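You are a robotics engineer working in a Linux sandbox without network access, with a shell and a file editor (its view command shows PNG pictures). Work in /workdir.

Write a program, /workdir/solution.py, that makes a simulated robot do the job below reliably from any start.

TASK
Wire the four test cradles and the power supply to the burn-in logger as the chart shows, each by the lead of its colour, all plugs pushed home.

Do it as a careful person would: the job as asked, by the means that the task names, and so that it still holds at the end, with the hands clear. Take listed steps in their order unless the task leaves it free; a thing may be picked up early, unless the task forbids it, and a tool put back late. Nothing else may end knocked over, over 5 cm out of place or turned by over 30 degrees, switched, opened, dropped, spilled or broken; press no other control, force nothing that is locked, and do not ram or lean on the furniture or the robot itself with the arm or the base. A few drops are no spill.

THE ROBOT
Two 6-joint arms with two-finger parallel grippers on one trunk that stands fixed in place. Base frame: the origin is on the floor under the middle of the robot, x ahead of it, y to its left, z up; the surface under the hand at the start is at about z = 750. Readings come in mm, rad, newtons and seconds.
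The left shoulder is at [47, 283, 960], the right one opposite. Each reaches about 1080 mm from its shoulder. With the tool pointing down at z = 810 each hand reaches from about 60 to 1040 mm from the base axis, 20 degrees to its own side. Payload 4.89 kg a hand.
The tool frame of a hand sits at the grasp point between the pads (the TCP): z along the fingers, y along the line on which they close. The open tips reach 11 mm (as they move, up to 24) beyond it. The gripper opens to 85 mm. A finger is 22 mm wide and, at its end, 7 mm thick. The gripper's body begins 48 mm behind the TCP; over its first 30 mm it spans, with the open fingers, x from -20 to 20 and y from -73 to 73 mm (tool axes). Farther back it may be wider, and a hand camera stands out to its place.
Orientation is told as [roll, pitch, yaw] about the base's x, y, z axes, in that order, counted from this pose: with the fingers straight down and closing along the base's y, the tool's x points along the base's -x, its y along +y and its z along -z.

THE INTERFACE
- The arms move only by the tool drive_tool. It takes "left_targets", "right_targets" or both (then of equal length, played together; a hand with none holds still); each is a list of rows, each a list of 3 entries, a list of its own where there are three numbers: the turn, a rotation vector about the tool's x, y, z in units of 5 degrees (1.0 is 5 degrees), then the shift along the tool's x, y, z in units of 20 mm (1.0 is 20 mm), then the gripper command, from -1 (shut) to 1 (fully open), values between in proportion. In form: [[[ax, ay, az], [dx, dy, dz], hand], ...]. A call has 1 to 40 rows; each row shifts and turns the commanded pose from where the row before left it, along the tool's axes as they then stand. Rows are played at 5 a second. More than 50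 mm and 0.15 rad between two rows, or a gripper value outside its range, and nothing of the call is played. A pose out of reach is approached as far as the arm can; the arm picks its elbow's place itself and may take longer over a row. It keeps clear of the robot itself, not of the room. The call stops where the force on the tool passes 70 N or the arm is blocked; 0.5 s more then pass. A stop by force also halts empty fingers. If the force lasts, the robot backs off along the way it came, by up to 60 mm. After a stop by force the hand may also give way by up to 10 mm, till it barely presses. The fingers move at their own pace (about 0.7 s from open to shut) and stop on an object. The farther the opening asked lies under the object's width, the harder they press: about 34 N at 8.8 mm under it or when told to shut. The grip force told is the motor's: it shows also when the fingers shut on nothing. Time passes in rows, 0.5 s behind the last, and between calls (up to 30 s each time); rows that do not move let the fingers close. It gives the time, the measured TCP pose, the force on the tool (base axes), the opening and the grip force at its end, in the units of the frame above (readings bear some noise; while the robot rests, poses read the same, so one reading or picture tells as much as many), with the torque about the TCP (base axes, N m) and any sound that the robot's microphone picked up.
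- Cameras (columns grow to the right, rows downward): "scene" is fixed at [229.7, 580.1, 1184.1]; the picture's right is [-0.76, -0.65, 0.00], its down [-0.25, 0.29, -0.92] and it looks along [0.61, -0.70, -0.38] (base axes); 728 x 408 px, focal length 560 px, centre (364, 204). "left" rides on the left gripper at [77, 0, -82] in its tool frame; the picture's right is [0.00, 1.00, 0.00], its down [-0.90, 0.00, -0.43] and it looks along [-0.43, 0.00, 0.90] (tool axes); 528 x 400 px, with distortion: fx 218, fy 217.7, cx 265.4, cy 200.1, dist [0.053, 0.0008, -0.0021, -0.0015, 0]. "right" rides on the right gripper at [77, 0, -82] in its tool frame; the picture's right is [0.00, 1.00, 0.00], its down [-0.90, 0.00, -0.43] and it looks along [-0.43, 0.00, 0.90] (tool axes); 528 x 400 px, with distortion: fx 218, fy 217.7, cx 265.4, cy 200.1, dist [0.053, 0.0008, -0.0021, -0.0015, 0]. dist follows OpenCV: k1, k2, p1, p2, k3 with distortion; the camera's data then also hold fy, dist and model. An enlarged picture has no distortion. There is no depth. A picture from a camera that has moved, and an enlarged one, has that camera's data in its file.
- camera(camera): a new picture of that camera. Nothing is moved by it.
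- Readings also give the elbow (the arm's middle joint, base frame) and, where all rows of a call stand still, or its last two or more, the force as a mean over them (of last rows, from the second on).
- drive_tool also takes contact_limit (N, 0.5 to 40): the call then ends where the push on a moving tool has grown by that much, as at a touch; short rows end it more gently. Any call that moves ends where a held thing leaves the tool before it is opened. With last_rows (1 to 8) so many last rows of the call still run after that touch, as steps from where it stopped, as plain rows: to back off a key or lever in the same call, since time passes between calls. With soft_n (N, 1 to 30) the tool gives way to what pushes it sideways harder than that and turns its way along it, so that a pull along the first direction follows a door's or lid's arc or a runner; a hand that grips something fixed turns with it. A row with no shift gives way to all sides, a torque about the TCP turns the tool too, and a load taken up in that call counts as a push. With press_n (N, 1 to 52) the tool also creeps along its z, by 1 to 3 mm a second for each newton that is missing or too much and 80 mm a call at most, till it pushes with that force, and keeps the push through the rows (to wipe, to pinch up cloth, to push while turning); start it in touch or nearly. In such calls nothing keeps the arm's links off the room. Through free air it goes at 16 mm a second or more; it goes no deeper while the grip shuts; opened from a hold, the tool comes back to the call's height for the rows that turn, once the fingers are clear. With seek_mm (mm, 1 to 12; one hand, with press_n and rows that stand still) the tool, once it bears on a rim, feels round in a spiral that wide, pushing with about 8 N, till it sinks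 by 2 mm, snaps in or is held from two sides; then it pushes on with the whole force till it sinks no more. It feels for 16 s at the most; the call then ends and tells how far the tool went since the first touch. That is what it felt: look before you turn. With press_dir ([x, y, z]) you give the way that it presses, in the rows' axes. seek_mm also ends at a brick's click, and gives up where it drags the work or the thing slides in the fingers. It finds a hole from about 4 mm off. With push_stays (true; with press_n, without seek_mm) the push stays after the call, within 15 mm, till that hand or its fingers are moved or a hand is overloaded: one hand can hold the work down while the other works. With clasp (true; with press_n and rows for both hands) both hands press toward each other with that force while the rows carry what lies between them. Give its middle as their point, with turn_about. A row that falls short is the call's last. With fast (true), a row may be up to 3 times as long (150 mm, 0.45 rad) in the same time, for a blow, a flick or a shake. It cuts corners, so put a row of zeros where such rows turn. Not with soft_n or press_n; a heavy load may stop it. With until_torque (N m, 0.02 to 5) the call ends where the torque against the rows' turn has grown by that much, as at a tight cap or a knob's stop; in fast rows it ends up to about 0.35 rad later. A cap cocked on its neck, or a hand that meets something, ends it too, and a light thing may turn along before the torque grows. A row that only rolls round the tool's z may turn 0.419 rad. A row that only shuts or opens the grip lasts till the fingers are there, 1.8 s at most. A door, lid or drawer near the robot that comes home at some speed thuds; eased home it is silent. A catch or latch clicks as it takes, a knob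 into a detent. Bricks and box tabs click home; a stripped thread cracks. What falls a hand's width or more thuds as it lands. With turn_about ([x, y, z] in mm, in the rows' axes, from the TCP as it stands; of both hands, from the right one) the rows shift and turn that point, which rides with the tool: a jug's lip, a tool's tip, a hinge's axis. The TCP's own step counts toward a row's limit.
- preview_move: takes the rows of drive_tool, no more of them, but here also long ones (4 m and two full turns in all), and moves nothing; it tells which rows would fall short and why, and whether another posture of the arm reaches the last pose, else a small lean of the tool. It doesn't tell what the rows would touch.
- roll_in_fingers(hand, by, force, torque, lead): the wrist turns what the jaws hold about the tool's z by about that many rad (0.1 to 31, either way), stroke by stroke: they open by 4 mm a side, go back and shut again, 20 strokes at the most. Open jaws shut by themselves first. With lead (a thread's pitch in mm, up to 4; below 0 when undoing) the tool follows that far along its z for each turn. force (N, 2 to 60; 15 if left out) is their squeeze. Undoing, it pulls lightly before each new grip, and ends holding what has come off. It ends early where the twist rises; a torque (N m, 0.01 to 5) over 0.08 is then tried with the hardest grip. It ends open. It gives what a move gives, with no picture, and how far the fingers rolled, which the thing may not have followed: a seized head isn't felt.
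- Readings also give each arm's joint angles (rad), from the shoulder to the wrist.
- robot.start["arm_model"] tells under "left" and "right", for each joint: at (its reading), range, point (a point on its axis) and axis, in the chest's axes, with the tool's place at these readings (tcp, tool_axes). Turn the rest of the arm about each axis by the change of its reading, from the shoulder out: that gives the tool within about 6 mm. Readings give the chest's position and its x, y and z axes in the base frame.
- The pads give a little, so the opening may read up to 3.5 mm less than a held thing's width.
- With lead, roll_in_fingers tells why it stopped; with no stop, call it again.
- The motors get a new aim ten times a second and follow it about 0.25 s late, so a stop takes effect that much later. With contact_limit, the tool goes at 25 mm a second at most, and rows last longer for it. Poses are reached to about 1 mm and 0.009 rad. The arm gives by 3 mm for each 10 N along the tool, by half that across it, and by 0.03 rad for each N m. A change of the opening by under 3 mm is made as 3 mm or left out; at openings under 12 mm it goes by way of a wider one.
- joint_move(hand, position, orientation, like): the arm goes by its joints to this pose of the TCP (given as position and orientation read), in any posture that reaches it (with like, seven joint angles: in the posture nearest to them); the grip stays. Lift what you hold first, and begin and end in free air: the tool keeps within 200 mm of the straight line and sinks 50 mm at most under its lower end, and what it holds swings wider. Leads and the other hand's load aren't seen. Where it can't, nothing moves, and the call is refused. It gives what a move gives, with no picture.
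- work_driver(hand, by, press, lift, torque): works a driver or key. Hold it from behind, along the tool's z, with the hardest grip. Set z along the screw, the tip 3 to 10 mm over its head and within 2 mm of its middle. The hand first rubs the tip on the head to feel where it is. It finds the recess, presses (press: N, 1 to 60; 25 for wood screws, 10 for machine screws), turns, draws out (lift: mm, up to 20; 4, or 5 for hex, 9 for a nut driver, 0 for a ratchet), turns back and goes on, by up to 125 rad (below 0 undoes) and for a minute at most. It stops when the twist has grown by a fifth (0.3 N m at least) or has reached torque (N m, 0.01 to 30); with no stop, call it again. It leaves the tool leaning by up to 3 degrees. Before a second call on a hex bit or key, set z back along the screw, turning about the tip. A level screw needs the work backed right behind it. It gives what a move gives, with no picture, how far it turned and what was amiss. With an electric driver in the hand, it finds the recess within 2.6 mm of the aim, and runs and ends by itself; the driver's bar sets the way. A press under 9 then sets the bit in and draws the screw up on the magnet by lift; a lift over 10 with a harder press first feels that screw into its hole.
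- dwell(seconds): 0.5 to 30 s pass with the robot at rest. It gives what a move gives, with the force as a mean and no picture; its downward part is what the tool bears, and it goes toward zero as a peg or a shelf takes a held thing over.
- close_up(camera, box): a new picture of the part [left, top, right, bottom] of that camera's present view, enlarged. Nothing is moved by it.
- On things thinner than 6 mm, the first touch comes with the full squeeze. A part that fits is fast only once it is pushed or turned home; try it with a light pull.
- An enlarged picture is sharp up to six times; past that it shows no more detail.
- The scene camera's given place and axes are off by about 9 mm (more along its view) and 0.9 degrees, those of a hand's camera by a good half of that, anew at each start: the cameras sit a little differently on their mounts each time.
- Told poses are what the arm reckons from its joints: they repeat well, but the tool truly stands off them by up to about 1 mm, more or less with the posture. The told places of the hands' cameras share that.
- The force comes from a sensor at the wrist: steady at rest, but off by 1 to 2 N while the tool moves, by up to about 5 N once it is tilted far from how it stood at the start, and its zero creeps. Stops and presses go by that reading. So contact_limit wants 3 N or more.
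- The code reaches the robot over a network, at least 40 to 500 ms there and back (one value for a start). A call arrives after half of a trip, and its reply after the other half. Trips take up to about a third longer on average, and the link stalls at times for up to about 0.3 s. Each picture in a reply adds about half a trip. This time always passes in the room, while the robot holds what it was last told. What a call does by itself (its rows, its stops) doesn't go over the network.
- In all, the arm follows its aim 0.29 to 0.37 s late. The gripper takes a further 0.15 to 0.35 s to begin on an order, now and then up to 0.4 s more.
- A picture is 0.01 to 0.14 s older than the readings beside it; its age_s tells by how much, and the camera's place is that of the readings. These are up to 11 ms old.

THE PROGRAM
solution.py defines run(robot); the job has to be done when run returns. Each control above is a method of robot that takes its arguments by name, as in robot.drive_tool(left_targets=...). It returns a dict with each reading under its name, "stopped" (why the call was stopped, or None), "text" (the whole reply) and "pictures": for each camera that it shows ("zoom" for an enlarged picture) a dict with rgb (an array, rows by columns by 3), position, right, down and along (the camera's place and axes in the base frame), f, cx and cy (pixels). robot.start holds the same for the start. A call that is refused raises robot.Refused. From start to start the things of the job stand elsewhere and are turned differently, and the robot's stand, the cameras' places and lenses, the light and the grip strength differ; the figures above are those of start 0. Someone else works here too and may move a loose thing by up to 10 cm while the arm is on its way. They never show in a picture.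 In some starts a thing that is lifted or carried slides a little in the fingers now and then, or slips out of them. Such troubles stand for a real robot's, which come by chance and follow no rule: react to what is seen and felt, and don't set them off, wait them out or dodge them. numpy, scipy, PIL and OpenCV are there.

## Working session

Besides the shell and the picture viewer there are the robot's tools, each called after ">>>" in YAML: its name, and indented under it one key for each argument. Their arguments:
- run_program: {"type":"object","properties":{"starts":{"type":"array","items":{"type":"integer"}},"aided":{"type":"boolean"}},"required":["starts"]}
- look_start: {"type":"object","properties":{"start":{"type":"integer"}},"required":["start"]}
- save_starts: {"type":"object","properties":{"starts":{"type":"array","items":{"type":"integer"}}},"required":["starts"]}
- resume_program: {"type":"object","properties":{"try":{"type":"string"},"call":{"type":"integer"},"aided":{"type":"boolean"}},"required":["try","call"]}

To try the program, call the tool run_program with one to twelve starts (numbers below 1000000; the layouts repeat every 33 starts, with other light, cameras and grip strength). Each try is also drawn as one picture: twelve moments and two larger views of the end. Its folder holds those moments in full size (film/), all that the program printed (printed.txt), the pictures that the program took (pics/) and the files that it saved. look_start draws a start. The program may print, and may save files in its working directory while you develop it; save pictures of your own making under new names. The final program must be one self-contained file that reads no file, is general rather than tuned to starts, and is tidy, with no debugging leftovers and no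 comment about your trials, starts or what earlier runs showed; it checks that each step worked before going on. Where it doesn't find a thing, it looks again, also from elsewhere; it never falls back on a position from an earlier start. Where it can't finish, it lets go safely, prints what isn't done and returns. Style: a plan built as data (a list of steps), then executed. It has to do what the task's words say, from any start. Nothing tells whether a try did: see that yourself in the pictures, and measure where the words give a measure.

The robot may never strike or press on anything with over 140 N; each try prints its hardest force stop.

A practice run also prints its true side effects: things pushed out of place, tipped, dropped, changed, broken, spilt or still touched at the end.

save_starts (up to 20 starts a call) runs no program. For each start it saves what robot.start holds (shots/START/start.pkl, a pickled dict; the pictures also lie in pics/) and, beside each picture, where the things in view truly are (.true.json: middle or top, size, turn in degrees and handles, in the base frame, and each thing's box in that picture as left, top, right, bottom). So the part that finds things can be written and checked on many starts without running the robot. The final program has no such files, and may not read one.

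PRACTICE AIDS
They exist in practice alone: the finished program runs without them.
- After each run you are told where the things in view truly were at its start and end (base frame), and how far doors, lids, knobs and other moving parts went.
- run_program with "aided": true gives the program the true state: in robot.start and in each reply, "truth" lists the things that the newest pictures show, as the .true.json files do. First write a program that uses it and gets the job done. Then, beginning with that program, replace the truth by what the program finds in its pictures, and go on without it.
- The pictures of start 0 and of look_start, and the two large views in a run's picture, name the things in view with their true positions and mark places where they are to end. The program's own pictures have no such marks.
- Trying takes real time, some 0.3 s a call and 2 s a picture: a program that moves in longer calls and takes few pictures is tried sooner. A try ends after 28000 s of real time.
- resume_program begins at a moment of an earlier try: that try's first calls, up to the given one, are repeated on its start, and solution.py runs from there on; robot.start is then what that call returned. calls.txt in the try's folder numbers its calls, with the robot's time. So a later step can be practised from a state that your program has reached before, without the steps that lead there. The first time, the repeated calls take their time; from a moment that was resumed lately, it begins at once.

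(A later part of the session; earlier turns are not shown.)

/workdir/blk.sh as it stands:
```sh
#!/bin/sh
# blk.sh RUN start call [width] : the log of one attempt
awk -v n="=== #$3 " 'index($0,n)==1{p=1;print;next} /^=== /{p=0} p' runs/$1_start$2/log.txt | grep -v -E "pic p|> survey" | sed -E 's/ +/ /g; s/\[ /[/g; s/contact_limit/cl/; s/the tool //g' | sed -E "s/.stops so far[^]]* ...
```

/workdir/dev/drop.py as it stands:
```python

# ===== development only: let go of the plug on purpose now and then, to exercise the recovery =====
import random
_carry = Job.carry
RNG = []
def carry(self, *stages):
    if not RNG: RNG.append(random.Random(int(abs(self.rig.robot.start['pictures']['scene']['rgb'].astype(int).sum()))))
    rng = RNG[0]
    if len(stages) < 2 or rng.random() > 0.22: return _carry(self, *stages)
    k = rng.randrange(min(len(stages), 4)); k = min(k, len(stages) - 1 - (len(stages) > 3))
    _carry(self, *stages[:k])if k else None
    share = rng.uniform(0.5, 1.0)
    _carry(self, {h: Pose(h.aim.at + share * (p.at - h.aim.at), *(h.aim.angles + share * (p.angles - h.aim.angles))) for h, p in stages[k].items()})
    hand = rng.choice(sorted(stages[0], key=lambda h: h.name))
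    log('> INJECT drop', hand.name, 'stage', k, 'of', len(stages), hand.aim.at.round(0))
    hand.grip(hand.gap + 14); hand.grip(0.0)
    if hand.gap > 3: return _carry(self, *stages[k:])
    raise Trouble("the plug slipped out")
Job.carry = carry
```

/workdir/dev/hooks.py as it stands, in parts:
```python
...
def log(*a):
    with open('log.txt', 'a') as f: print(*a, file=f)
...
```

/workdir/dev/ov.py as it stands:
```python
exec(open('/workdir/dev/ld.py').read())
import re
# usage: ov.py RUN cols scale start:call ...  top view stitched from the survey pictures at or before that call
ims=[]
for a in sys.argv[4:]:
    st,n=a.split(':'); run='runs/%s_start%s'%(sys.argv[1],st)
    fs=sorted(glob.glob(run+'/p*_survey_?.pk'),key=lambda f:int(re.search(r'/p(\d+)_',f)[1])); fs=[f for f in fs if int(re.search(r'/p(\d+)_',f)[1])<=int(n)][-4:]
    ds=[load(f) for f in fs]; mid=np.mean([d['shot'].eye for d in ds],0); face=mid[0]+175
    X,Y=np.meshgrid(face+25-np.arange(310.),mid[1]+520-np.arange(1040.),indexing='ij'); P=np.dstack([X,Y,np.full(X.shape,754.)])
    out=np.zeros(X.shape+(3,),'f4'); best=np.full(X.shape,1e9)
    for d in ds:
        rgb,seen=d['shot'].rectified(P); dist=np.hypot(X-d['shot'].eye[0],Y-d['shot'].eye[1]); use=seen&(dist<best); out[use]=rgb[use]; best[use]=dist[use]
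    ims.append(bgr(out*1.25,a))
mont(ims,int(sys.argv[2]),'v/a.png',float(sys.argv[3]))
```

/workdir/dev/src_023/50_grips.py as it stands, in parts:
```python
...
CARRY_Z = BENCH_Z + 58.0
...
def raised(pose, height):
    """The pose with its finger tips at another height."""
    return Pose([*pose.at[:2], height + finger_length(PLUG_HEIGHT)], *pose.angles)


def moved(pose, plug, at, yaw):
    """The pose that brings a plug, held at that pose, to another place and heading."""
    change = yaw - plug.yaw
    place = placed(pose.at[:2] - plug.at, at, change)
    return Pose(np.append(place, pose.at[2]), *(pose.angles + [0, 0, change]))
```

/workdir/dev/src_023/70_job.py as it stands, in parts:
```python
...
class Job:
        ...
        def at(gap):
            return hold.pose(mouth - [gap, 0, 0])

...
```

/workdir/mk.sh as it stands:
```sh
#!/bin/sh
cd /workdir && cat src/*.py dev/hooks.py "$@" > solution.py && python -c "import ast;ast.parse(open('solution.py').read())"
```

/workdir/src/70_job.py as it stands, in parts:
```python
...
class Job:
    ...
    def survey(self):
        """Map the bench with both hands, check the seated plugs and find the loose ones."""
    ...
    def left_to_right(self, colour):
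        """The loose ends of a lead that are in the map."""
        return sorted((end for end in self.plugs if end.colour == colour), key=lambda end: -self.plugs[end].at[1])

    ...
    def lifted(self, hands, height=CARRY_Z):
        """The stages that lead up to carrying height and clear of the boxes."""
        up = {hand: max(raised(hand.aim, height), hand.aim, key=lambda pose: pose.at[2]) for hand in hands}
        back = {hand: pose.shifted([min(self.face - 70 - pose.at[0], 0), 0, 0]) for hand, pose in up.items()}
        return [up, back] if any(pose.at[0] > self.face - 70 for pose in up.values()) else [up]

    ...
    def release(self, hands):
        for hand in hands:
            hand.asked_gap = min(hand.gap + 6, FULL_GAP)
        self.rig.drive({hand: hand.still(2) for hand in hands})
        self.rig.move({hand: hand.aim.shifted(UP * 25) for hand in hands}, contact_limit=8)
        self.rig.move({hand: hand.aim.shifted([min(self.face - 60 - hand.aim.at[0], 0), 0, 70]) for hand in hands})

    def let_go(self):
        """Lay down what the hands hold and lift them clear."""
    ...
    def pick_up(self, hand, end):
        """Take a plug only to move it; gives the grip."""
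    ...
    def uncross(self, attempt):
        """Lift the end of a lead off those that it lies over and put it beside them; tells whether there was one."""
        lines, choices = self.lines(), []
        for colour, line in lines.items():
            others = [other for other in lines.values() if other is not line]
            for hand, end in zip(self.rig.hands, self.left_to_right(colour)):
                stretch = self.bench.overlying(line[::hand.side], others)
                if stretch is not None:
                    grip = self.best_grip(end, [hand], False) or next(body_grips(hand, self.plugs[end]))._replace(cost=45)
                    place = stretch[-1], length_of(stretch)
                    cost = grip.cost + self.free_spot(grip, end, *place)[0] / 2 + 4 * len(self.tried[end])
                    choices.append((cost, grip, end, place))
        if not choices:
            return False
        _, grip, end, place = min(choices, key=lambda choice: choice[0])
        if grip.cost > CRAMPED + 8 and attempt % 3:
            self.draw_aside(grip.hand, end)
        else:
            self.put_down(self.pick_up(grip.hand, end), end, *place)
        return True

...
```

View /workdir/v/a.png

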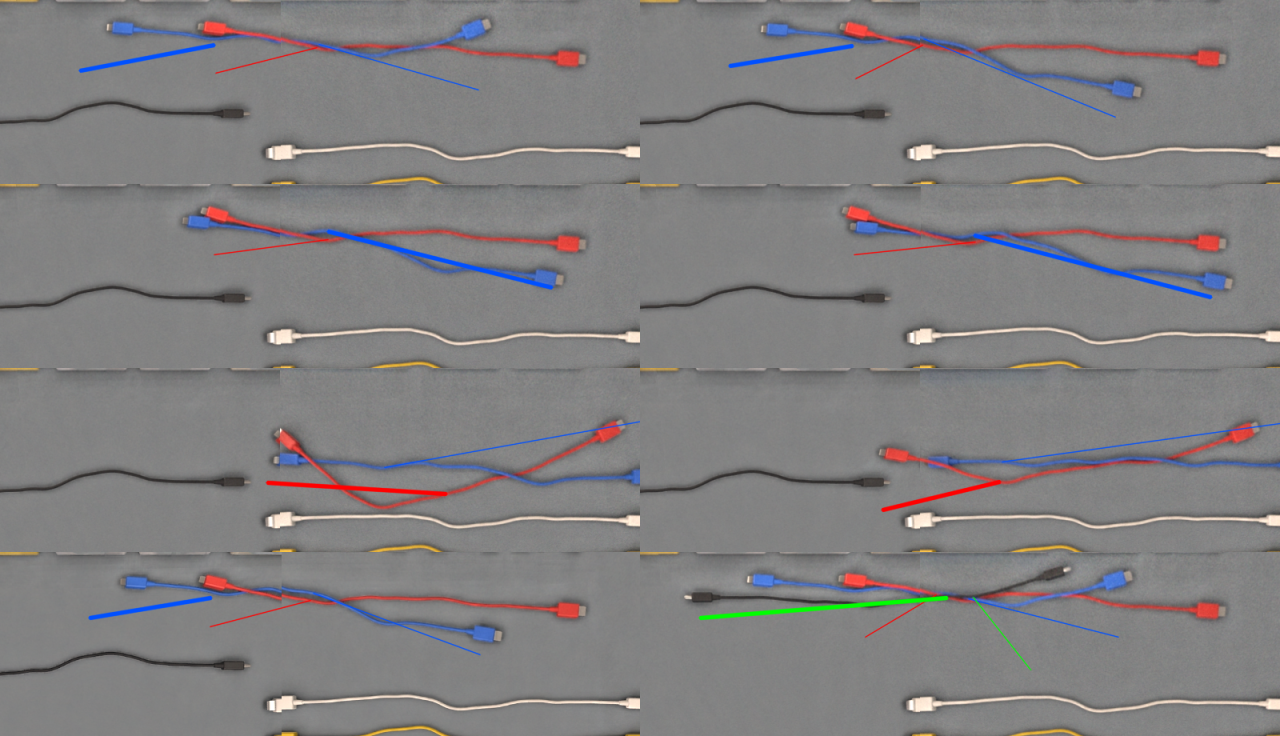

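```bash
cd /workdir; sed -i 's/next(body_grips(hand, self.plugs\[end\]))._replace(cost=45)/next(body_grips(hand, self.plugs[end]))._replace(cost=35)/' src/70_job.py; ./mk.sh; python -c "print([s for s in range(258,500) if s%33==26], [s for s in range(258,500) if s%33==13])"
```

```text
[290, 323, 356, 389, 422, 455, 488] [277, 310, 343, 376, 409, 442, 475]
```

>>> run_program:
  starts: [290,323,356,389,422,277,310]
  aided: true

```text
start 290: the program ran to its end; ended at 782 s after 419 calls; force stops 0; side effects: none; picture: runs/024_start290/film.png
truly, at the start (base frame, mm): black lead middle [799.0, 25.0, 754.0]; round black plug middle [799.0, 246.0, 754.0], turned 0.0 degrees; round black plug middle [827.0, -193.0, 754.0], turned -163.0 degrees; red lead middle [798.0, -164.0, 753.0]; narrow red plug middle [820.0, 54.0, 755.0], turned -8.0 degrees; wide red plug middle [780.0, -384.0, 754.0], turned 175.0 degrees; blue lead middle [804.0, -51.0, 754.0]; narrow blue plug middle [820.0, 168.0, 754.0], turned -4.0 degrees; wide blue plug middle [818.0, -268.0, 755.0], turned -163.0 degrees; yellow lead middle [726.0, -75.0, 752.0]; wide yellow plug middle [720.0, 147.0, 754.0], turned 2.0 degrees; narrow yellow plug middle [732.0, -295.0, 754.0], turned -178.0 degrees; white lead middle [689.0, 84.0, 752.0]; wide white plug middle [736.0, 301.0, 754.0], turned -12.0 degrees; narrow white plug middle [643.0, -131.0, 754.0], turned 168.0 degrees
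truly, at the end (base frame, mm): black lead middle [758.0, 157.0, 769.0]; round black plug middle [842.0, 310.0, 792.0], turned -90.0 degrees; round black plug middle [842.0, 5.0, 792.0], turned -90.0 degrees; red lead middle [752.0, 64.0, 769.0]; narrow red plug middle [840.0, 209.0, 792.0], turned -90.0 degrees; wide red plug middle [841.0, -78.0, 792.0], turned -90.0 degrees; blue lead middle [730.0, 27.0, 769.0]; narrow blue plug middle [840.0, 104.0, 791.0], turned -90.0 degrees; wide blue plug middle [841.0, -39.0, 792.0], turned -90.0 degrees; yellow lead middle [727.0, -202.0, 771.0]; wide yellow plug middle [841.0, -156.0, 792.0], turned -90.0 degrees; narrow yellow plug middle [840.0, -255.0, 792.0], turned -90.0 degrees; white lead middle [741.0, -237.0, 770.0]; wide white plug middle [841.0, -117.0, 792.0], turned -90.0 degrees; narrow white plug middle [840.0, -360.0, 792.0], turned -90.0 degrees; scroll wheel middle [921.0, 210.0, 830.0], turned to -0.0 degrees (shut 0.0, open 360.0)
truly, parts that move: scroll wheel turns from 0 (shut) to 360 (open) degrees: -0 at the start, -0 to -0 on the way, -0 at the end; right mouse button turns from 0 (shut) to 1 (open) degrees: -0 at the start, -0 to -0 on the way, -0 at the end; left mouse button turns from 0 (shut) to 1 (open) degrees: -0 at the start, -0 to -0 on the way, -0 at the end; yellow thumb button slides from 0 (shut) to 1 (open) mm: -0 at the start, -0 to -0 on the way, -0 at the end

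start 323: the program ran to its end; ended at 830 s after 415 calls; force stops 0; side effects: none; picture: runs/024_start323/film.png
truly, at the start (base frame, mm): black lead middle [799.0, 25.0, 754.0]; round black plug middle [799.0, 246.0, 754.0], turned 0.0 degrees; round black plug middle [827.0, -193.0, 754.0], turned -163.0 degrees; red lead middle [798.0, -164.0, 753.0]; narrow red plug middle [820.0, 54.0, 755.0], turned -8.0 degrees; wide red plug middle [780.0, -384.0, 754.0], turned 175.0 degrees; blue lead middle [804.0, -51.0, 754.0]; narrow blue plug middle [820.0, 168.0, 754.0], turned -4.0 degrees; wide blue plug middle [818.0, -268.0, 755.0], turned -163.0 degrees; yellow lead middle [726.0, -75.0, 752.0]; wide yellow plug middle [720.0, 147.0, 754.0], turned 2.0 degrees; narrow yellow plug middle [732.0, -295.0, 754.0], turned -178.0 degrees; white lead middle [689.0, 84.0, 752.0]; wide white plug middle [736.0, 301.0, 754.0], turned -12.0 degrees; narrow white plug middle [643.0, -131.0, 754.0], turned 168.0 degrees
truly, at the end (base frame, mm): black lead middle [757.0, 157.0, 769.0]; round black plug middle [842.0, 310.0, 792.0], turned -90.0 degrees; round black plug middle [842.0, 5.0, 792.0], turned -90.0 degrees; red lead middle [752.0, 64.0, 769.0]; narrow red plug middle [840.0, 209.0, 792.0], turned -90.0 degrees; wide red plug middle [841.0, -78.0, 792.0], turned -90.0 degrees; blue lead middle [730.0, 26.0, 770.0]; narrow blue plug middle [840.0, 104.0, 792.0], turned -90.0 degrees; wide blue plug middle [841.0, -39.0, 792.0], turned -90.0 degrees; yellow lead middle [727.0, -201.0, 771.0]; wide yellow plug middle [841.0, -156.0, 792.0], turned -90.0 degrees; narrow yellow plug middle [840.0, -255.0, 792.0], turned -90.0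 degrees; white lead middle [740.0, -237.0, 770.0]; wide white plug middle [841.0, -117.0, 792.0], turned -90.0 degrees; narrow white plug middle [839.0, -360.0, 792.0], turned -90.0 degrees; scroll wheel middle [920.0, -255.0, 830.0], turned to -0.0 degrees (shut 0.0, open 360.0)
truly, parts that move: scroll wheel turns from 0 (shut) to 360 (open) degrees: -0 at the start, -0 to -0 on the way, -0 at the end; right mouse button turns from 0 (shut) to 1 (open) degrees: -0 at the start, -0 to -0 on the way, -0 at the end; left mouse button turns from 0 (shut) to 1 (open) degrees: -0 at the start, -0 to -0 on the way, -0 at the end; yellow thumb button slides from 0 (shut) to 1 (open) mm: -0 at the start, -0 to -0 on the way, -0 at the end

start 356: the program ran to its end; ended at 739 s after 399 calls; force stops 0; side effects: none; picture: runs/024_start356/film.png
truly, at the start (base frame, mm): black lead middle [799.0, 25.0, 754.0]; round black plug middle [799.0, 247.0, 754.0], turned 0.0 degrees; round black plug middle [827.0, -192.0, 754.0], turned -163.0 degrees; red lead middle [798.0, -164.0, 753.0]; narrow red plug middle [820.0, 54.0, 755.0], turned -8.0 degrees; wide red plug middle [780.0, -384.0, 754.0], turned 175.0 degrees; blue lead middle [804.0, -51.0, 754.0]; narrow blue plug middle [820.0, 168.0, 754.0], turned -4.0 degrees; wide blue plug middle [818.0, -268.0, 755.0], turned -163.0 degrees; yellow lead middle [726.0, -74.0, 752.0]; wide yellow plug middle [720.0, 147.0, 754.0], turned 2.0 degrees; narrow yellow plug middle [733.0, -295.0, 754.0], turned -178.0 degrees; white lead middle [689.0, 85.0, 752.0]; wide white plug middle [736.0, 301.0, 754.0], turned -12.0 degrees; narrow white plug middle [643.0, -131.0, 754.0], turned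 168.0 degrees; scroll wheel middle [920.0, 210.0, 830.0], turned to -0.0 degrees (shut 0.0, open 360.0)
truly, at the end (base frame, mm): black lead middle [757.0, 157.0, 768.0]; round black plug middle [842.0, 310.0, 791.0], turned -90.0 degrees; round black plug middle [841.0, 5.0, 791.0], turned -91.0 degrees; red lead middle [752.0, 65.0, 769.0]; narrow red plug middle [840.0, 210.0, 792.0], turned -90.0 degrees; wide red plug middle [841.0, -78.0, 792.0], turned -90.0 degrees; blue lead middle [730.0, 27.0, 770.0]; narrow blue plug middle [840.0, 105.0, 792.0], turned -90.0 degrees; wide blue plug middle [841.0, -39.0, 792.0], turned -90.0 degrees; yellow lead middle [727.0, -201.0, 771.0]; wide yellow plug middle [841.0, -156.0, 792.0], turned -90.0 degrees; narrow yellow plug middle [840.0, -255.0, 792.0], turned -90.0 degrees; white lead middle [741.0, -237.0, 770.0]; wide white plug middle [841.0, -117.0, 792.0], turned -90.0 degrees; narrow white plug middle [840.0, -360.0, 792.0], turned -90.0 degrees; scroll wheel middle [920.0, -255.0, 830.0], turned to -0.0 degrees (shut 0.0, open 360.0)
truly, parts that move: scroll wheel turns from 0 (shut) to 360 (open) degrees: -0 at the start, -0 to -0 on the way, -0 at the end; right mouse button turns from 0 (shut) to 1 (open) degrees: -0 at the start, -0 to -0 on the way, -0 at the end; left mouse button turns from 0 (shut) to 1 (open) degrees: -0 at the start, -0 to -0 on the way, -0 at the end

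start 389: the program ran to its end; ended at 892 s after 392 calls; force stops 0; side effects: none; picture: runs/024_start389/film.png
truly, at the start (base frame, mm): black lead middle [799.0, 25.0, 754.0]; round black plug middle [799.0, 246.0, 754.0], turned 0.0 degrees; round black plug middle [827.0, -193.0, 754.0], turned -163.0 degrees; red lead middle [798.0, -164.0, 753.0]; narrow red plug middle [820.0, 54.0, 755.0], turned -8.0 degrees; wide red plug middle [780.0, -384.0, 754.0], turned 175.0 degrees; blue lead middle [804.0, -51.0, 754.0]; narrow blue plug middle [820.0, 168.0, 754.0], turned -4.0 degrees; wide blue plug middle [818.0, -268.0, 755.0], turned -163.0 degrees; yellow lead middle [726.0, -75.0, 752.0]; wide yellow plug middle [720.0, 147.0, 754.0], turned 2.0 degrees; narrow yellow plug middle [732.0, -295.0, 754.0], turned -178.0 degrees; white lead middle [689.0, 84.0, 752.0]; wide white plug middle [736.0, 301.0, 754.0], turned -12.0 degrees; narrow white plug middle [643.0, -131.0, 754.0], turned 168.0 degrees; scroll wheel middle [921.0, 210.0, 830.0], turned to -0.0 degrees (shut 0.0, open 360.0)
truly, at the end (base frame, mm): black lead middle [757.0, 156.0, 769.0]; round black plug middle [842.0, 310.0, 791.0], turned -90.0 degrees; round black plug middle [842.0, 5.0, 792.0], turned -90.0 degrees; red lead middle [752.0, 64.0, 769.0]; narrow red plug middle [840.0, 209.0, 792.0], turned -90.0 degrees; wide red plug middle [841.0, -78.0, 792.0], turned -90.0 degrees; blue lead middle [730.0, 26.0, 769.0]; narrow blue plug middle [840.0, 104.0, 791.0], turned -90.0 degrees; wide blue plug middle [841.0, -39.0, 792.0], turned -90.0 degrees; yellow lead middle [727.0, -201.0, 770.0]; wide yellow plug middle [841.0, -156.0,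 792.0], turned -90.0 degrees; narrow yellow plug middle [840.0, -255.0, 792.0], turned -90.0 degrees; white lead middle [741.0, -238.0, 771.0]; wide white plug middle [841.0, -117.0, 792.0], turned -90.0 degrees; narrow white plug middle [840.0, -360.0, 793.0], turned -90.0 degrees; scroll wheel middle [920.0, -255.0, 830.0], turned to -0.0 degrees (shut 0.0, open 360.0)
truly, parts that move: scroll wheel turns from 0 (shut) to 360 (open) degrees: -0 at the start, -0 to -0 on the way, -0 at the end; right mouse button turns from 0 (shut) to 1 (open) degrees: -0 at the start, -0 to -0 on the way, -0 at the end; left mouse button turns from 0 (shut) to 1 (open) degrees: -0 at the start, -0 to -0 on the way, -0 at the end

start 422: the program ran to its end; ended at 801 s after 416 calls; force stops 0; side effects: none; picture: runs/024_start422/film.png
truly, at the start (base frame, mm): black lead middle [799.0, 25.0, 754.0]; round black plug middle [799.0, 246.0, 754.0], turned 0.0 degrees; round black plug middle [827.0, -193.0, 754.0], turned -163.0 degrees; red lead middle [798.0, -164.0, 753.0]; narrow red plug middle [820.0, 54.0, 755.0], turned -8.0 degrees; wide red plug middle [780.0, -384.0, 754.0], turned 175.0 degrees; blue lead middle [804.0, -51.0, 754.0]; narrow blue plug middle [820.0, 168.0, 754.0], turned -4.0 degrees; wide blue plug middle [818.0, -268.0, 755.0], turned -163.0 degrees; yellow lead middle [726.0, -75.0, 752.0]; wide yellow plug middle [720.0, 147.0, 754.0], turned 2.0 degrees; narrow yellow plug middle [732.0, -295.0, 754.0], turned -178.0 degrees; white lead middle [689.0, 84.0, 752.0]; wide white plug middle [736.0, 301.0, 754.0], turned -12.0 degrees; narrow white plug middle [643.0, -131.0, 754.0], turned 168.0 degrees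; scroll wheel middle [921.0, 105.0, 830.0], turned to -0.0 degrees (shut 0.0, open 360.0)
truly, at the end (base frame, mm): black lead middle [758.0, 157.0, 769.0]; round black plug middle [842.0, 310.0, 792.0], turned -90.0 degrees; round black plug middle [842.0, 5.0, 792.0], turned -90.0 degrees; red lead middle [752.0, 65.0, 769.0]; narrow red plug middle [840.0, 209.0, 792.0], turned -90.0 degrees; wide red plug middle [841.0, -78.0, 792.0], turned -90.0 degrees; blue lead middle [730.0, 26.0, 770.0]; narrow blue plug middle [840.0, 104.0, 792.0], turned -90.0 degrees; wide blue plug middle [841.0, -39.0, 792.0], turned -90.0 degrees; yellow lead middle [727.0, -201.0, 771.0]; wide yellow plug middle [841.0, -156.0, 792.0], turned -90.0 degrees; narrow yellow plug middle [840.0, -255.0, 792.0], turned -90.0 degrees; white lead middle [741.0, -237.0, 770.0]; wide white plug middle [841.0, -117.0, 792.0], turned -90.0 degrees; narrow white plug middle [840.0, -360.0, 792.0], turned -90.0 degrees; scroll wheel middle [921.0, 210.0, 830.0], turned to -0.0 degrees (shut 0.0, open 360.0)
truly, parts that move: scroll wheel turns from 0 (shut) to 360 (open) degrees: -0 at the start, -0 to -0 on the way, -0 at the end; right mouse button turns from 0 (shut) to 1 (open) degrees: -0 at the start, -0 to -0 on the way, -0 at the end; left mouse button turns from 0 (shut) to 1 (open) degrees: -0 at the start, -0 to -0 on the way, -0 at the end

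start 277: the program ran to its end; ended at 723 s after 390 calls; force stops 0; side effects: none; picture: runs/024_start277/film.png
truly, at the start (base frame, mm): black lead middle [811.0, -1.0, 752.0]; round black plug middle [818.0, 221.0, 754.0], turned -2.0 degrees; round black plug middle [804.0, -222.0, 754.0], turned 178.0 degrees; red lead middle [763.0, -53.0, 753.0]; narrow red plug middle [758.0, 165.0, 754.0], turned 1.0 degrees; wide red plug middle [770.0, -273.0, 755.0], turned -170.0 degrees; blue lead middle [758.0, 28.0, 753.0]; narrow blue plug middle [776.0, 248.0, 754.0], turned -5.0 degrees; wide blue plug middle [740.0, -192.0, 754.0], turned 175.0 degrees; yellow lead middle [757.0, -165.0, 753.0]; wide yellow plug middle [715.0, 51.0, 754.0], turned 2.0 degrees; narrow yellow plug middle [814.0, -377.0, 754.0], turned -167.0 degrees; white lead middle [631.0, -95.0, 752.0]; wide white plug middle [631.0, 127.0, 754.0], turned 0.0 degrees; narrow white plug middle [632.0, -315.0, 754.0], turned -180.0 degrees; scroll wheel middle [920.0, 210.0, 830.0], turned to -0.0 degrees (shut 0.0, open 360.0)
truly, at the end (base frame, mm): black lead middle [757.0, 157.0, 769.0]; round black plug middle [842.0, 310.0, 792.0], turned -90.0 degrees; round black plug middle [842.0, 5.0, 792.0], turned -91.0 degrees; red lead middle [752.0, 64.0, 769.0]; narrow red plug middle [840.0, 210.0, 792.0], turned -90.0 degrees; wide red plug middle [841.0, -78.0, 792.0], turned -90.0 degrees; blue lead middle [730.0, 27.0, 769.0]; narrow blue plug middle [840.0, 105.0, 792.0], turned -90.0 degrees; wide blue plug middle [841.0, -39.0, 791.0], turned -90.0 degrees; yellow lead middle [727.0, -202.0, 771.0]; wide yellow plug middle [841.0, -156.0, 792.0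], turned -90.0 degrees; narrow yellow plug middle [840.0, -255.0, 792.0], turned -90.0 degrees; white lead middle [741.0, -237.0, 770.0]; wide white plug middle [841.0, -117.0, 792.0], turned -90.0 degrees; narrow white plug middle [840.0, -360.0, 792.0], turned -90.0 degrees; scroll wheel middle [920.0, -255.0, 830.0], turned to -0.0 degrees (shut 0.0, open 360.0)
truly, parts that move: scroll wheel turns from 0 (shut) to 360 (open) degrees: -0 at the start, -0 to -0 on the way, -0 at the end; right mouse button turns from 0 (shut) to 1 (open) degrees: -0 at the start, -0 to -0 on the way, -0 at the end; left mouse button turns from 0 (shut) to 1 (open) degrees: -0 at the start, -0 to -0 on the way, -0 at the end

start 310: the program ran to its end; ended at 752 s after 387 calls; force stops 0; side effects: none; picture: runs/024_start310/film.png
truly, at the start (base frame, mm): black lead middle [811.0, -1.0, 752.0]; round black plug middle [818.0, 221.0, 754.0], turned -2.0 degrees; round black plug middle [804.0, -223.0, 754.0], turned 178.0 degrees; red lead middle [763.0, -54.0, 753.0]; narrow red plug middle [758.0, 165.0, 754.0], turned 1.0 degrees; wide red plug middle [770.0, -273.0, 755.0], turned -170.0 degrees; blue lead middle [758.0, 28.0, 753.0]; narrow blue plug middle [776.0, 247.0, 754.0], turned -5.0 degrees; wide blue plug middle [740.0, -192.0, 754.0], turned 175.0 degrees; yellow lead middle [757.0, -165.0, 753.0]; wide yellow plug middle [715.0, 51.0, 754.0], turned 2.0 degrees; narrow yellow plug middle [814.0, -378.0, 754.0], turned -167.0 degrees; white lead middle [631.0, -95.0, 752.0]; wide white plug middle [631.0, 126.0, 754.0], turned 0.0 degrees; narrow white plug middle [632.0, -315.0, 754.0], turned -180.0 degrees; scroll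 wheel middle [921.0, 210.0, 830.0], turned to -0.0 degrees (shut 0.0, open 360.0)
truly, at the end (base frame, mm): black lead middle [757.0, 157.0, 769.0]; round black plug middle [842.0, 310.0, 792.0], turned -90.0 degrees; round black plug middle [842.0, 5.0, 792.0], turned -90.0 degrees; red lead middle [752.0, 64.0, 769.0]; narrow red plug middle [840.0, 209.0, 792.0], turned -90.0 degrees; wide red plug middle [841.0, -78.0, 792.0], turned -90.0 degrees; blue lead middle [730.0, 27.0, 770.0]; narrow blue plug middle [840.0, 104.0, 792.0], turned -90.0 degrees; wide blue plug middle [841.0, -39.0, 792.0], turned -90.0 degrees; yellow lead middle [727.0, -202.0, 771.0]; wide yellow plug middle [841.0, -156.0, 792.0], turned -90.0 degrees; narrow yellow plug middle [840.0, -255.0, 792.0], turned -90.0 degrees; white lead middle [741.0, -237.0, 770.0]; wide white plug middle [841.0, -117.0, 792.0], turned -90.0 degrees; narrow white plug middle [840.0, -360.0, 792.0], turned -90.0 degrees; scroll wheel middle [921.0, 210.0, 830.0], turned to -0.0 degrees (shut 0.0, open 360.0)
truly, parts that move: scroll wheel turns from 0 (shut) to 360 (open) degrees: -0 at the start, -0 to -0 on the way, -0 at the end; right mouse button turns from 0 (shut) to 1 (open) degrees: -0 at the start, -0 to -0 on the way, -0 at the end; left mouse button turns from 0 (shut) to 1 (open) degrees: -0 at the start, -0 to -0 on the way, -0 at the end
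```

```bash
cd /workdir; cat dev/src_023/*.py > solution.py; python sm.py 'runs/024_*' | sed 's/THUD//g'; grep -h -i "not done\|stopped" runs/024_*/printed.txt | head -20
```

```text
277(13) 10/10: W= Y=DX#49 R=r10 Y=r10 B= K=r13 Kr+ Kl+ Ww+ Wn+ Rw+ Rn+ Yw+ Yn+ Bw+ Bn+ real=975
290(26) 10/10: W= Y= K=DX#71 K=r15 B=r13ADX#116 R=r13 B=r10 Kr+ Kl+ Ww+ Wn+h#256 Rw+ Rn+ Yw+ Yn+ Bw+ Bn+ real=1082
310(13) 10/10: W= Y=DX#49 R=r10 Y=r10 B= K=r13r6 Kr+ Kl+ Ww+ Wn+ Rw+ Rn+ Yw+ Yn+ Bw+ Bn+ real=984
323(26) 10/10: W= Y= K=DX#71 K=r15 B=r13ADX#119 R=r13 B=r10 Kr+ Kl+ Ww+ Wn+ Rw+ Rn+ Yw+ Yn+ Bw+ Bn+ real=1085
356(26) 10/10: W= Y= K=r15 B=r13ADX#98 R=r13 B=r10 Kr+ Kl+ Ww+ Wn+ Rw+ Rn+ Yw+ Yn+ Bw+ Bn+ real=1009
389(26) 10/10: W= Y= K=r15 B=r13A:SLIP#96 R=r10 B=r10 Kr+ Kl+ Ww+ Wn+h~#226 Rw+ Rn+ Yw+ Yn+ Bw+ Bn+ real=1117
422(26) 10/10: W= Y= K=DX#71 K=r15 R=r13ADX#116 R=r13 B=r10 Kr+ Kl+ Ww+ Wn+ Rw+ Rn+ Yw+ Yn+ Bw+ Bn+ real=1085
```

```bash
cd /workdir; ./blk.sh 024 389 96 190 | sed -n 8,26p; python dev/ov.py 024 2 0.62 389:96 389:115 290:116 290:136
```

```text
> close n-blue(820,182,86|0.89)
> best (0.3s) left shift w13 open19.5 [813.2 168.4 777.4] [-13. 0. 85.] h0 cost 15.1
> grip left shift w13 open19.5 [813.2 168.4 777.4] [-13. 0. 85.] h0 cost 15.1
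 #99 223.8 l 14 [812.9, 168.2, 832.8] [-13.2 0.1 85.4] F [-0.4, -0.5, 0.4] gap 19.5 0.0 
 #100 226.9 l 2 [813.4, 167.8, 784.1] [-13.2 0.1 85.3] F [0.1, -0.5, 0.7] gap 19.5 0.1 {'cl': 6.0} 
 #101 228.7 l 4 [813.5, 167.8, 776.9] [-13.2 0.1 85.4] F [-0.2, 0.1, 1.7] gap 19.2 0.1 {'cl': 6.0} 
 #102 230.6 l 2 [813.4, 168.3, 776.5] [-13. 0.1 85.8] F [-0.7, -1.4, 2.6] gap 15.7 0.1 
 #103 232.8 l 6 [799.2, 169.9, 775.5] [-6.5 -0.3 85.9] F [1.4, 0.5, 1.7] gap 15.2 0.1 {'cl': 15} 
 #104 235.3 l 2 [798.7, 169.9, 775.5] [-6.7 -0.2 85.9] F [0.0, 0.4, 3.0] gap 13.6 29.9 
> took 13.6 [-14. 0. 21.2]
> spot (0.3s) blue cost 36 [770. 230. 777.] [-13. 0. 97.] anchor [797. 57.] span 174
 #105 239.0 l 2 [798.8, 169.6, 831.7] [-6.7 -0.1 85.9] F [0.1, -0.5, 0.2] gap 13.6 30.1 {'cl': 6.0} 
 #106 240.6 l 1 [784.6, 169.3, 832.1] [-6.4 -0.4 85.4] F [0.0, 0.4, -0.3] gap 13.6 29.1 {'cl': 6.0} 
 #107 243.9 l 2 [778.7, 187.7, 878.3] [-6.5 0. 97.1] F [0.1, -0.4, -0.2] gap 0.0 24.6 {'cl': 6.0} stopped in row 2 (left hand): the held thing left the tool; the commanded p ['heard: thud']
!!! do: the plug slipped out
 #108 247.6 l 13 [744.5, 223.7, 1050.9] [0. 0.1 -0.2] F [-0.6, 0.2, 0.2] gap 85.1 0.1 
 #108 247.6 r 13 [758.6, -274.6, 1038.1] [0.2 0. -0.1] F [-0.4, 0.2, 0.7] gap 84.8 0.0 
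> make_plan red>L190 blue>L236 | red/blue 3.9
```

View /workdir/v/a.png

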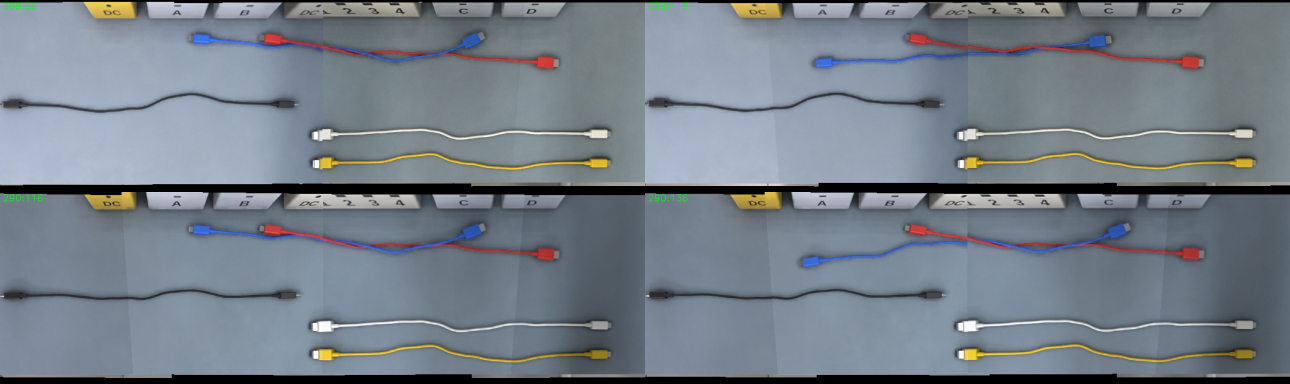

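```bash
cd /workdir; cat > dev/edge.py <<'EOF'

# ===== development only: begin with one plug hanging over the front edge =====
_plan2 = make_plan
DONE = []
def make_plan(j):
    if not DONE:
        DONE.append(1)
        end = min(j.plugs, key=lambda e: j.plugs[e].at[0]); hand = j.rig.hands[int(j.left_to_right(end.colour)[0] != end)]
        try:
            g = j.pick_up(hand, end); p = j.plugs[end]
            pose = raised(moved(g.pose, p, np.array([j.face - 400, p.at[1] - hand.side * 70]), p.yaw + hand.side * 60), CARRY_Z)
            _carry(j, *j.lifted([hand]), {hand: pose}); j.release([hand])
        except Trouble as e:
            log('> prelude', e); j.let_go()
        j.survey()
    return _plan2(j)
EOF
./mk.sh dev/drop.py dev/edge.py
```

```text
(no output)
```

>>> run_program:
  starts: [245,248,252,254,261,275]
  aided: true

```text
start 245: the program ran to its end; ended at 2351 s after 1423 calls; force stops 0; side effects: none; picture: runs/025_start245/film.png
truly, at the start (base frame, mm): black lead middle [819.0, -13.0, 752.0]; round black plug middle [819.0, 209.0, 754.0], turned 0.0 degrees; round black plug middle [819.0, -234.0, 754.0], turned -180.0 degrees; red lead middle [798.0, -93.0, 752.0]; narrow red plug middle [793.0, 127.0, 754.0], turned 6.0 degrees; wide red plug middle [789.0, -314.0, 754.0], turned 178.0 degrees; blue lead middle [752.0, -8.0, 753.0]; narrow blue plug middle [760.0, 212.0, 754.0], turned -2.0 degrees; wide blue plug middle [741.0, -230.0, 755.0], turned 176.0 degrees; yellow lead middle [745.0, -169.0, 752.0]; wide yellow plug middle [706.0, 49.0, 754.0], turned 10.0 degrees; narrow yellow plug middle [782.0, -386.0, 754.0], turned -170.0 degrees; white lead middle [686.0, -19.0, 752.0]; wide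 white plug middle [683.0, 203.0, 754.0], turned 1.0 degrees; narrow white plug middle [690.0, -239.0, 754.0], turned -179.0 degrees; scroll wheel middle [920.0, -410.0, 830.0], turned to -0.0 degrees (shut 0.0, open 360.0)
truly, at the end (base frame, mm): black lead middle [758.0, 108.0, 769.0]; round black plug middle [842.0, 260.0, 792.0], turned -90.0 degrees; round black plug middle [842.0, -45.0, 792.0], turned -90.0 degrees; red lead middle [752.0, 14.0, 769.0]; narrow red plug middle [840.0, 159.0, 793.0], turned -90.0 degrees; wide red plug middle [841.0, -128.0, 792.0], turned -90.0 degrees; blue lead middle [730.0, -24.0, 769.0]; narrow blue plug middle [840.0, 54.0, 791.0], turned -90.0 degrees; wide blue plug middle [841.0, -89.0, 792.0], turned -90.0 degrees; yellow lead middle [728.0, -250.0, 769.0]; wide yellow plug middle [841.0, -206.0, 792.0], turned -90.0 degrees; narrow yellow plug middle [840.0, -306.0, 792.0], turned -90.0 degrees; white lead middle [612.0, -416.0, 703.0]; wide white plug middle [566.0, -420.0, 514.0], turned 107.0 degrees; narrow white plug middle [771.0, -405.0, 762.0], turned -85.0 degrees; scroll wheel middle [920.0, -305.0, 830.0], turned to -0.0 degrees (shut 0.0, open 360.0)
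truly, parts that move: scroll wheel turns from 0 (shut) to 360 (open) degrees: -0 at the start, -0 to -0 on the way, -0 at the end; right mouse button turns from 0 (shut) to 1 (open) degrees: -0 at the start, -0 to -0 on the way, -0 at the end; left mouse button turns from 0 (shut) to 1 (open) degrees: -0 at the start, -0 to -0 on the way, -0 at the end; yellow thumb button slides from 0 (shut) to 1 (open) mm: -0 at the start, -0 to -0 on the way, -0 at the end
not done: a narrow plug of the white lead is not in its socket
not done: a wide plug of the white lead is not in its socket

start 248: the program ran to its end; ended at 2511 s after 1140 calls; force stops 0; side effects: none; picture: runs/025_start248/film.png
truly, at the start (base frame, mm): black lead middle [803.0, -55.0, 752.0]; round black plug middle [817.0, 167.0, 754.0], turned -4.0 degrees; round black plug middle [789.0, -276.0, 754.0], turned 176.0 degrees; red lead middle [811.0, -181.0, 752.0]; narrow red plug middle [828.0, 39.0, 754.0], turned -4.0 degrees; wide red plug middle [794.0, -402.0, 754.0], turned 176.0 degrees; blue lead middle [732.0, -31.0, 752.0]; narrow blue plug middle [730.0, 190.0, 754.0], turned -1.0 degrees; wide blue plug middle [747.0, -251.0, 754.0], turned -173.0 degrees; yellow lead middle [679.0, -102.0, 752.0]; wide yellow plug middle [619.0, 111.0, 754.0], turned 16.0 degrees; narrow yellow plug middle [739.0, -314.0, 754.0], turned -164.0 degrees; white lead middle [632.0, -213.0, 752.0]; wide white plug middle [623.0, 9.0, 754.0], turned 3.0 degrees; narrow white plug middle [643.0, -433.0, 754.0], turned -177.0 degrees; scroll wheel middle [920.0, -355.0, 830.0], turned to -0.0 degrees (shut 0.0, open 360.0)
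truly, at the end (base frame, mm): black lead middle [757.0, 57.0, 770.0]; round black plug middle [842.0, 210.0, 792.0], turned -90.0 degrees; round black plug middle [842.0, -95.0, 792.0], turned -91.0 degrees; red lead middle [752.0, -36.0, 769.0]; narrow red plug middle [840.0, 110.0, 792.0], turned -90.0 degrees; wide red plug middle [841.0, -178.0, 792.0], turned -90.0 degrees; blue lead middle [730.0, -71.0, 770.0]; narrow blue plug middle [840.0, 5.0, 792.0], turned -90.0 degrees; wide blue plug middle [841.0, -139.0, 792.0], turned -90.0 degrees; yellow lead middle [652.0, -298.0, 739.0]; wide yellow plug middle [558.0, -262.0, 590.0], turned 107.0 degrees; narrow yellow plug middle [840.0, -355.0, 791.0], turned -90.0 degrees; white lead middle [741.0, -337.0, 770.0]; wide white plug middle [841.0, -217.0, 792.0], turned -90.0 degrees; narrow white plug middle [840.0, -460.0, 792.0], turned -90.0 degrees; scroll wheel middle [920.0, 110.0, 830.0], turned to -0.0 degrees (shut 0.0, open 360.0)
truly, parts that move: scroll wheel turns from 0 (shut) to 360 (open) degrees: -0 at the start, -0 to -0 on the way, -0 at the end; right mouse button turns from 0 (shut) to 1 (open) degrees: -0 at the start, -0 to -0 on the way, -0 at the end; left mouse button turns from 0 (shut) to 1 (open) degrees: -0 at the start, -0 to -0 on the way, -0 at the end; yellow thumb button slides from 0 (shut) to 1 (open) mm: -0 at the start, -0 to -0 on the way, -0 at the end
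not done: a wide plug of the yellow lead is not in its socket

start 252: the program ran to its end; ended at 4741 s after 2861 calls; force stops 0; side effects: yellow test lead a on the floor; yellow test lead b on the floor; white test lead a on the floor; white test lead b on the floor; picture: runs/025_start252/film.png
truly, at the start (base frame, mm): black lead middle [851.0, -117.0, 752.0]; round black plug middle [851.0, 102.0, 754.0], turned -2.0 degrees; round black plug middle [859.0, -337.0, 754.0], turned 179.0 degrees; red lead middle [837.0, -223.0, 753.0]; narrow red plug middle [874.0, -6.0, 754.0], turned -11.0 degrees; wide red plug middle [804.0, -442.0, 754.0], turned 171.0 degrees; blue lead middle [729.0, -163.0, 752.0]; narrow blue plug middle [668.0, 48.0, 754.0], turned 17.0 degrees; wide blue plug middle [797.0, -374.0, 754.0], turned -163.0 degrees; yellow lead middle [763.0, -233.0, 754.0]; wide yellow plug middle [762.0, -19.0, 754.0], turned 14.0 degrees; narrow yellow plug middle [728.0, -447.0, 754.0], turned 178.0 degrees; white lead middle [798.0, -35.0, 752.0]; wide white plug middle [836.0, 181.0, 754.0], turned -15.0 degrees; narrow white plug middle [721.0, -236.0, 755.0], turned 143.0 degrees
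truly, at the end (base frame, mm): black lead middle [812.0, 57.0, 768.0]; round black plug middle [892.0, 210.0, 792.0], turned -90.0 degrees; round black plug middle [891.0, -95.0, 791.0], turned -92.0 degrees; red lead middle [821.0, -49.0, 784.0]; narrow red plug middle [890.0, 110.0, 793.0], turned 91.0 degrees; wide red plug middle [890.0, -177.0, 792.0], turned -94.0 degrees; blue lead middle [706.0, -100.0, 739.0]; narrow blue plug middle [608.0, -95.0, 591.0], turned 133.0 degrees; wide blue plug middle [891.0, -139.0, 792.0], turned -90.0 degrees; yellow lead middle [554.0, -698.0, 4.0]; wide yellow plug middle [689.0, -735.0, 8.0], turned -68.0 degrees; narrow yellow plug middle [612.0, -554.0, 6.0], turned -25.0 degrees; white lead middle [693.0, -568.0, 7.0]; wide white plug middle [679.0, -761.0, 9.0], turned 141.0 degrees; narrow white plug middle [561.0, -435.0, 4.0], turned 79.0 degrees; scroll wheel middle [970.0, 110.0, 830.0], turned to -0.0 degrees (shut 0.0, open 360.0)
truly, parts that move: right mouse button turns from 0 (shut) to 1 (open) degrees: -0 at the start, -0 to -0 on the way, -0 at the end; scroll wheel turns from 0 (shut) to 360 (open) degrees: -0 at the start, -0 to -0 on the way, -0 at the end; left mouse button turns from 0 (shut) to 1 (open) degrees: -0 at the start, -0 to -0 on the way, -0 at the end
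not done: a narrow plug of the blue lead is not in its socket
not done: a narrow plug of the yellow lead is not in its socket
not done: a wide plug of the yellow lead is not in its socket
not done: a narrow plug of the white lead is not in its socket
not done: a wide plug of the white lead is not in its socket

start 254: the program ran to its end; ended at 3670 s after 2040 calls; force stops 0; side effects: none; picture: runs/025_start254/film.png
truly, at the start (base frame, mm): black lead middle [807.0, 88.0, 752.0]; round black plug middle [807.0, 310.0, 754.0], turned 0.0 degrees; round black plug middle [807.0, -134.0, 754.0], turned -180.0 degrees; red lead middle [783.0, -28.0, 752.0]; narrow red plug middle [768.0, 192.0, 754.0], turned 4.0 degrees; wide red plug middle [797.0, -249.0, 754.0], turned -176.0 degrees; blue lead middle [748.0, 38.0, 752.0]; narrow blue plug middle [746.0, 258.0, 754.0], turned 0.0 degrees; wide blue plug middle [748.0, -184.0, 754.0], turned -180.0 degrees; yellow lead middle [710.0, -35.0, 752.0]; wide yellow plug middle [708.0, 186.0, 757.0], turned 2.0 degrees; narrow yellow plug middle [711.0, -255.0, 754.0], turned -179.0 degrees; white lead middle [694.0, 38.0, 752.0]; wide white plug middle [704.0, 260.0, 754.0], turned -3.0 degrees; narrow white plug middle [684.0, -182.0, 754.0], turned 177.0 degrees; scroll wheel middle [920.0, -310.0, 830.0], turned to -0.0 degrees (shut 0.0, open 360.0)
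truly, at the end (base frame, mm): black lead middle [773.0, 184.0, 771.0]; round black plug middle [841.0, 359.0, 792.0], turned -87.0 degrees; round black plug middle [841.0, 55.0, 792.0], turned -90.0 degrees; red lead middle [693.0, 182.0, 767.0]; narrow red plug middle [840.0, 260.0, 792.0], turned -90.0 degrees; wide red plug middle [749.0, 67.0, 758.0], turned -64.0 degrees; blue lead middle [725.0, 232.0, 756.0]; narrow blue plug middle [741.0, 450.0, 756.0], turned -171.0 degrees; wide blue plug middle [721.0, 19.0, 759.0], turned 102.0 degrees; yellow lead middle [727.0, -151.0, 771.0]; wide yellow plug middle [841.0, -106.0, 792.0], turned -90.0 degrees; narrow yellow plug middle [840.0, -205.0, 792.0], turned -90.0 degrees; white lead middle [571.0, -24.0, 586.0]; wide white plug middle [635.0, -35.0, 756.0], turned -99.0 degrees; narrow white plug middle [570.0, -25.0, 368.0], turned 83.0 degrees; scroll wheel middle [920.0, -205.0, 830.0], turned to -0.0 degrees (shut 0.0, open 360.0)
truly, parts that move: scroll wheel turns from 0 (shut) to 360 (open) degrees: -0 at the start, -0 to -0 on the way, -0 at the end; right mouse button turns from 0 (shut) to 1 (open) degrees: -0 at the start, -0 to -0 on the way, -0 at the end; left mouse button turns from 0 (shut) to 1 (open) degrees: -0 at the start, -0 to -0 on the way, -0 at the end
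not done: a wide plug of the red lead is not in its socket
not done: a narrow plug of the blue lead is not in its socket
not done: a wide plug of the blue lead is not in its socket
not done: a narrow plug of the white lead is not in its socket
not done: a wide plug of the white lead is not in its socket

start 261: the program ran to its end; ended at 2238 s after 1400 calls; force stops 0; side effects: blue test lead a on the floor; blue test lead b on the floor; picture: runs/025_start261/film.png
truly, at the start (base frame, mm): black lead middle [818.0, -74.0, 752.0]; round black plug middle [815.0, 148.0, 754.0], turned 1.0 degrees; round black plug middle [821.0, -295.0, 754.0], turned -179.0 degrees; red lead middle [788.0, -151.0, 752.0]; narrow red plug middle [763.0, 68.0, 754.0], turned 6.0 degrees; wide red plug middle [811.0, -371.0, 754.0], turned -174.0 degrees; blue lead middle [707.0, -79.0, 753.0]; narrow blue plug middle [651.0, 133.0, 754.0], turned 7.0 degrees; wide blue plug middle [778.0, -288.0, 754.0], turned -161.0 degrees; yellow lead middle [728.0, -147.0, 752.0]; wide yellow plug middle [707.0, 73.0, 754.0], turned 5.0 degrees; narrow yellow plug middle [747.0, -366.0, 754.0], turned -170.0 degrees; white lead middle [673.0, -13.0, 753.0]; wide white plug middle [695.0, 206.0, 754.0], turned -1.0 degrees; narrow white plug middle [688.0, -228.0, 754.0], turned -166.0 degrees
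truly, at the end (base frame, mm): black lead middle [757.0, 157.0, 769.0]; round black plug middle [842.0, 310.0, 792.0], turned -90.0 degrees; round black plug middle [842.0, 5.0, 792.0], turned -90.0 degrees; red lead middle [752.0, 64.0, 769.0]; narrow red plug middle [840.0, 209.0, 792.0], turned -90.0 degrees; wide red plug middle [841.0, -78.0, 792.0], turned -90.0 degrees; blue lead middle [444.0, -301.0, 5.0]; narrow blue plug middle [523.0, -207.0, 6.0], turned 21.0 degrees; wide blue plug middle [428.0, -211.0, 8.0], turned -91.0 degrees; yellow lead middle [727.0, -212.0, 770.0]; wide yellow plug middle [841.0, -156.0, 792.0], turned -90.0 degrees; narrow yellow plug middle [840.0, -255.0, 792.0], turned -90.0 degrees; white lead middle [741.0, -237.0, 769.0]; wide white plug middle [841.0, -117.0, 792.0], turned -90.0 degrees; narrow white plug middle [840.0, -360.0, 791.0], turned -90.0 degrees; scroll wheel middle [921.0, 210.0, 830.0], turned to -0.0 degrees (shut 0.0, open 360.0)
truly, parts that move: scroll wheel turns from 0 (shut) to 360 (open) degrees: -0 at the start, -0 to -0 on the way, -0 at the end; right mouse button turns from 0 (shut) to 1 (open) degrees: -0 at the start, -0 to -0 on the way, -0 at the end; left mouse button turns from 0 (shut) to 1 (open) degrees: -0 at the start, -0 to -0 on the way, -0 at the end
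not done: a narrow plug of the blue lead is not in its socket
not done: a wide plug of the blue lead is not in its socket

start 275: the program ran to its end; ended at 2842 s after 1519 calls; force stops 0; side effects: none; picture: runs/025_start275/film.png
truly, at the start (base frame, mm): black lead middle [873.0, -71.0, 753.0]; round black plug middle [860.0, 150.0, 754.0], turned 3.0 degrees; round black plug middle [878.0, -292.0, 754.0], turned -178.0 degrees; red lead middle [869.0, -133.0, 752.0]; narrow red plug middle [894.0, 85.0, 754.0], turned -10.0 degrees; wide red plug middle [863.0, -355.0, 754.0], turned 179.0 degrees; blue lead middle [795.0, 50.0, 752.0]; narrow blue plug middle [799.0, 271.0, 754.0], turned -1.0 degrees; wide blue plug middle [790.0, -171.0, 754.0], turned 179.0 degrees; yellow lead middle [772.0, -156.0, 755.0]; wide yellow plug middle [767.0, 51.0, 755.0], turned 22.0 degrees; narrow yellow plug middle [745.0, -366.0, 754.0], turned -171.0 degrees; white lead middle [738.0, -58.0, 752.0]; wide white plug middle [683.0, 157.0, 754.0], turned 14.0 degrees; narrow white plug middle [791.0, -271.0, 754.0], turned -172.0 degrees; scroll wheel middle [970.0, -410.0, 830.0], turned to -0.0 degrees (shut 0.0, open 360.0)
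truly, at the end (base frame, mm): black lead middle [823.0, 83.0, 767.0]; round black plug middle [891.0, 259.0, 792.0], turned -87.0 degrees; round black plug middle [891.0, -45.0, 791.0], turned -90.0 degrees; red lead middle [801.0, 14.0, 768.0]; narrow red plug middle [890.0, 159.0, 791.0], turned -90.0 degrees; wide red plug middle [891.0, -128.0, 791.0], turned -90.0 degrees; blue lead middle [779.0, -22.0, 770.0]; narrow blue plug middle [890.0, 54.0, 792.0], turned -90.0 degrees; wide blue plug middle [891.0, -89.0, 792.0], turned -90.0 degrees; yellow lead middle [778.0, -272.0, 780.0]; wide yellow plug middle [891.0, -206.0, 792.0], turned -90.0 degrees; narrow yellow plug middle [890.0, -306.0, 792.0], turned -87.0 degrees; white lead middle [681.0, -325.0, 720.0]; wide white plug middle [614.0, -311.0, 554.0], turned 45.0 degrees; narrow white plug middle [819.0, -417.0, 761.0], turned -80.0 degrees; scroll wheel middle [971.0, 160.0, 830.0], turned to -0.0 degrees (shut 0.0, open 360.0)
truly, parts that move: scroll wheel turns from 0 (shut) to 360 (open) degrees: -0 at the start, -0 to -0 on the way, -0 at the end; right mouse button turns from 0 (shut) to 1 (open) degrees: -0 at the start, -0 to -0 on the way, -0 at the end; left mouse button turns from 0 (shut) to 1 (open) degrees: -0 at the start, -0 to -0 on the way, -0 at the end; yellow thumb button slides from 0 (shut) to 1 (open) mm: -0 at the start, -0 to -0 on the way, -0 at the end
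not done: a narrow plug of the white lead is not in its socket
not done: a wide plug of the white lead is not in its socket
```

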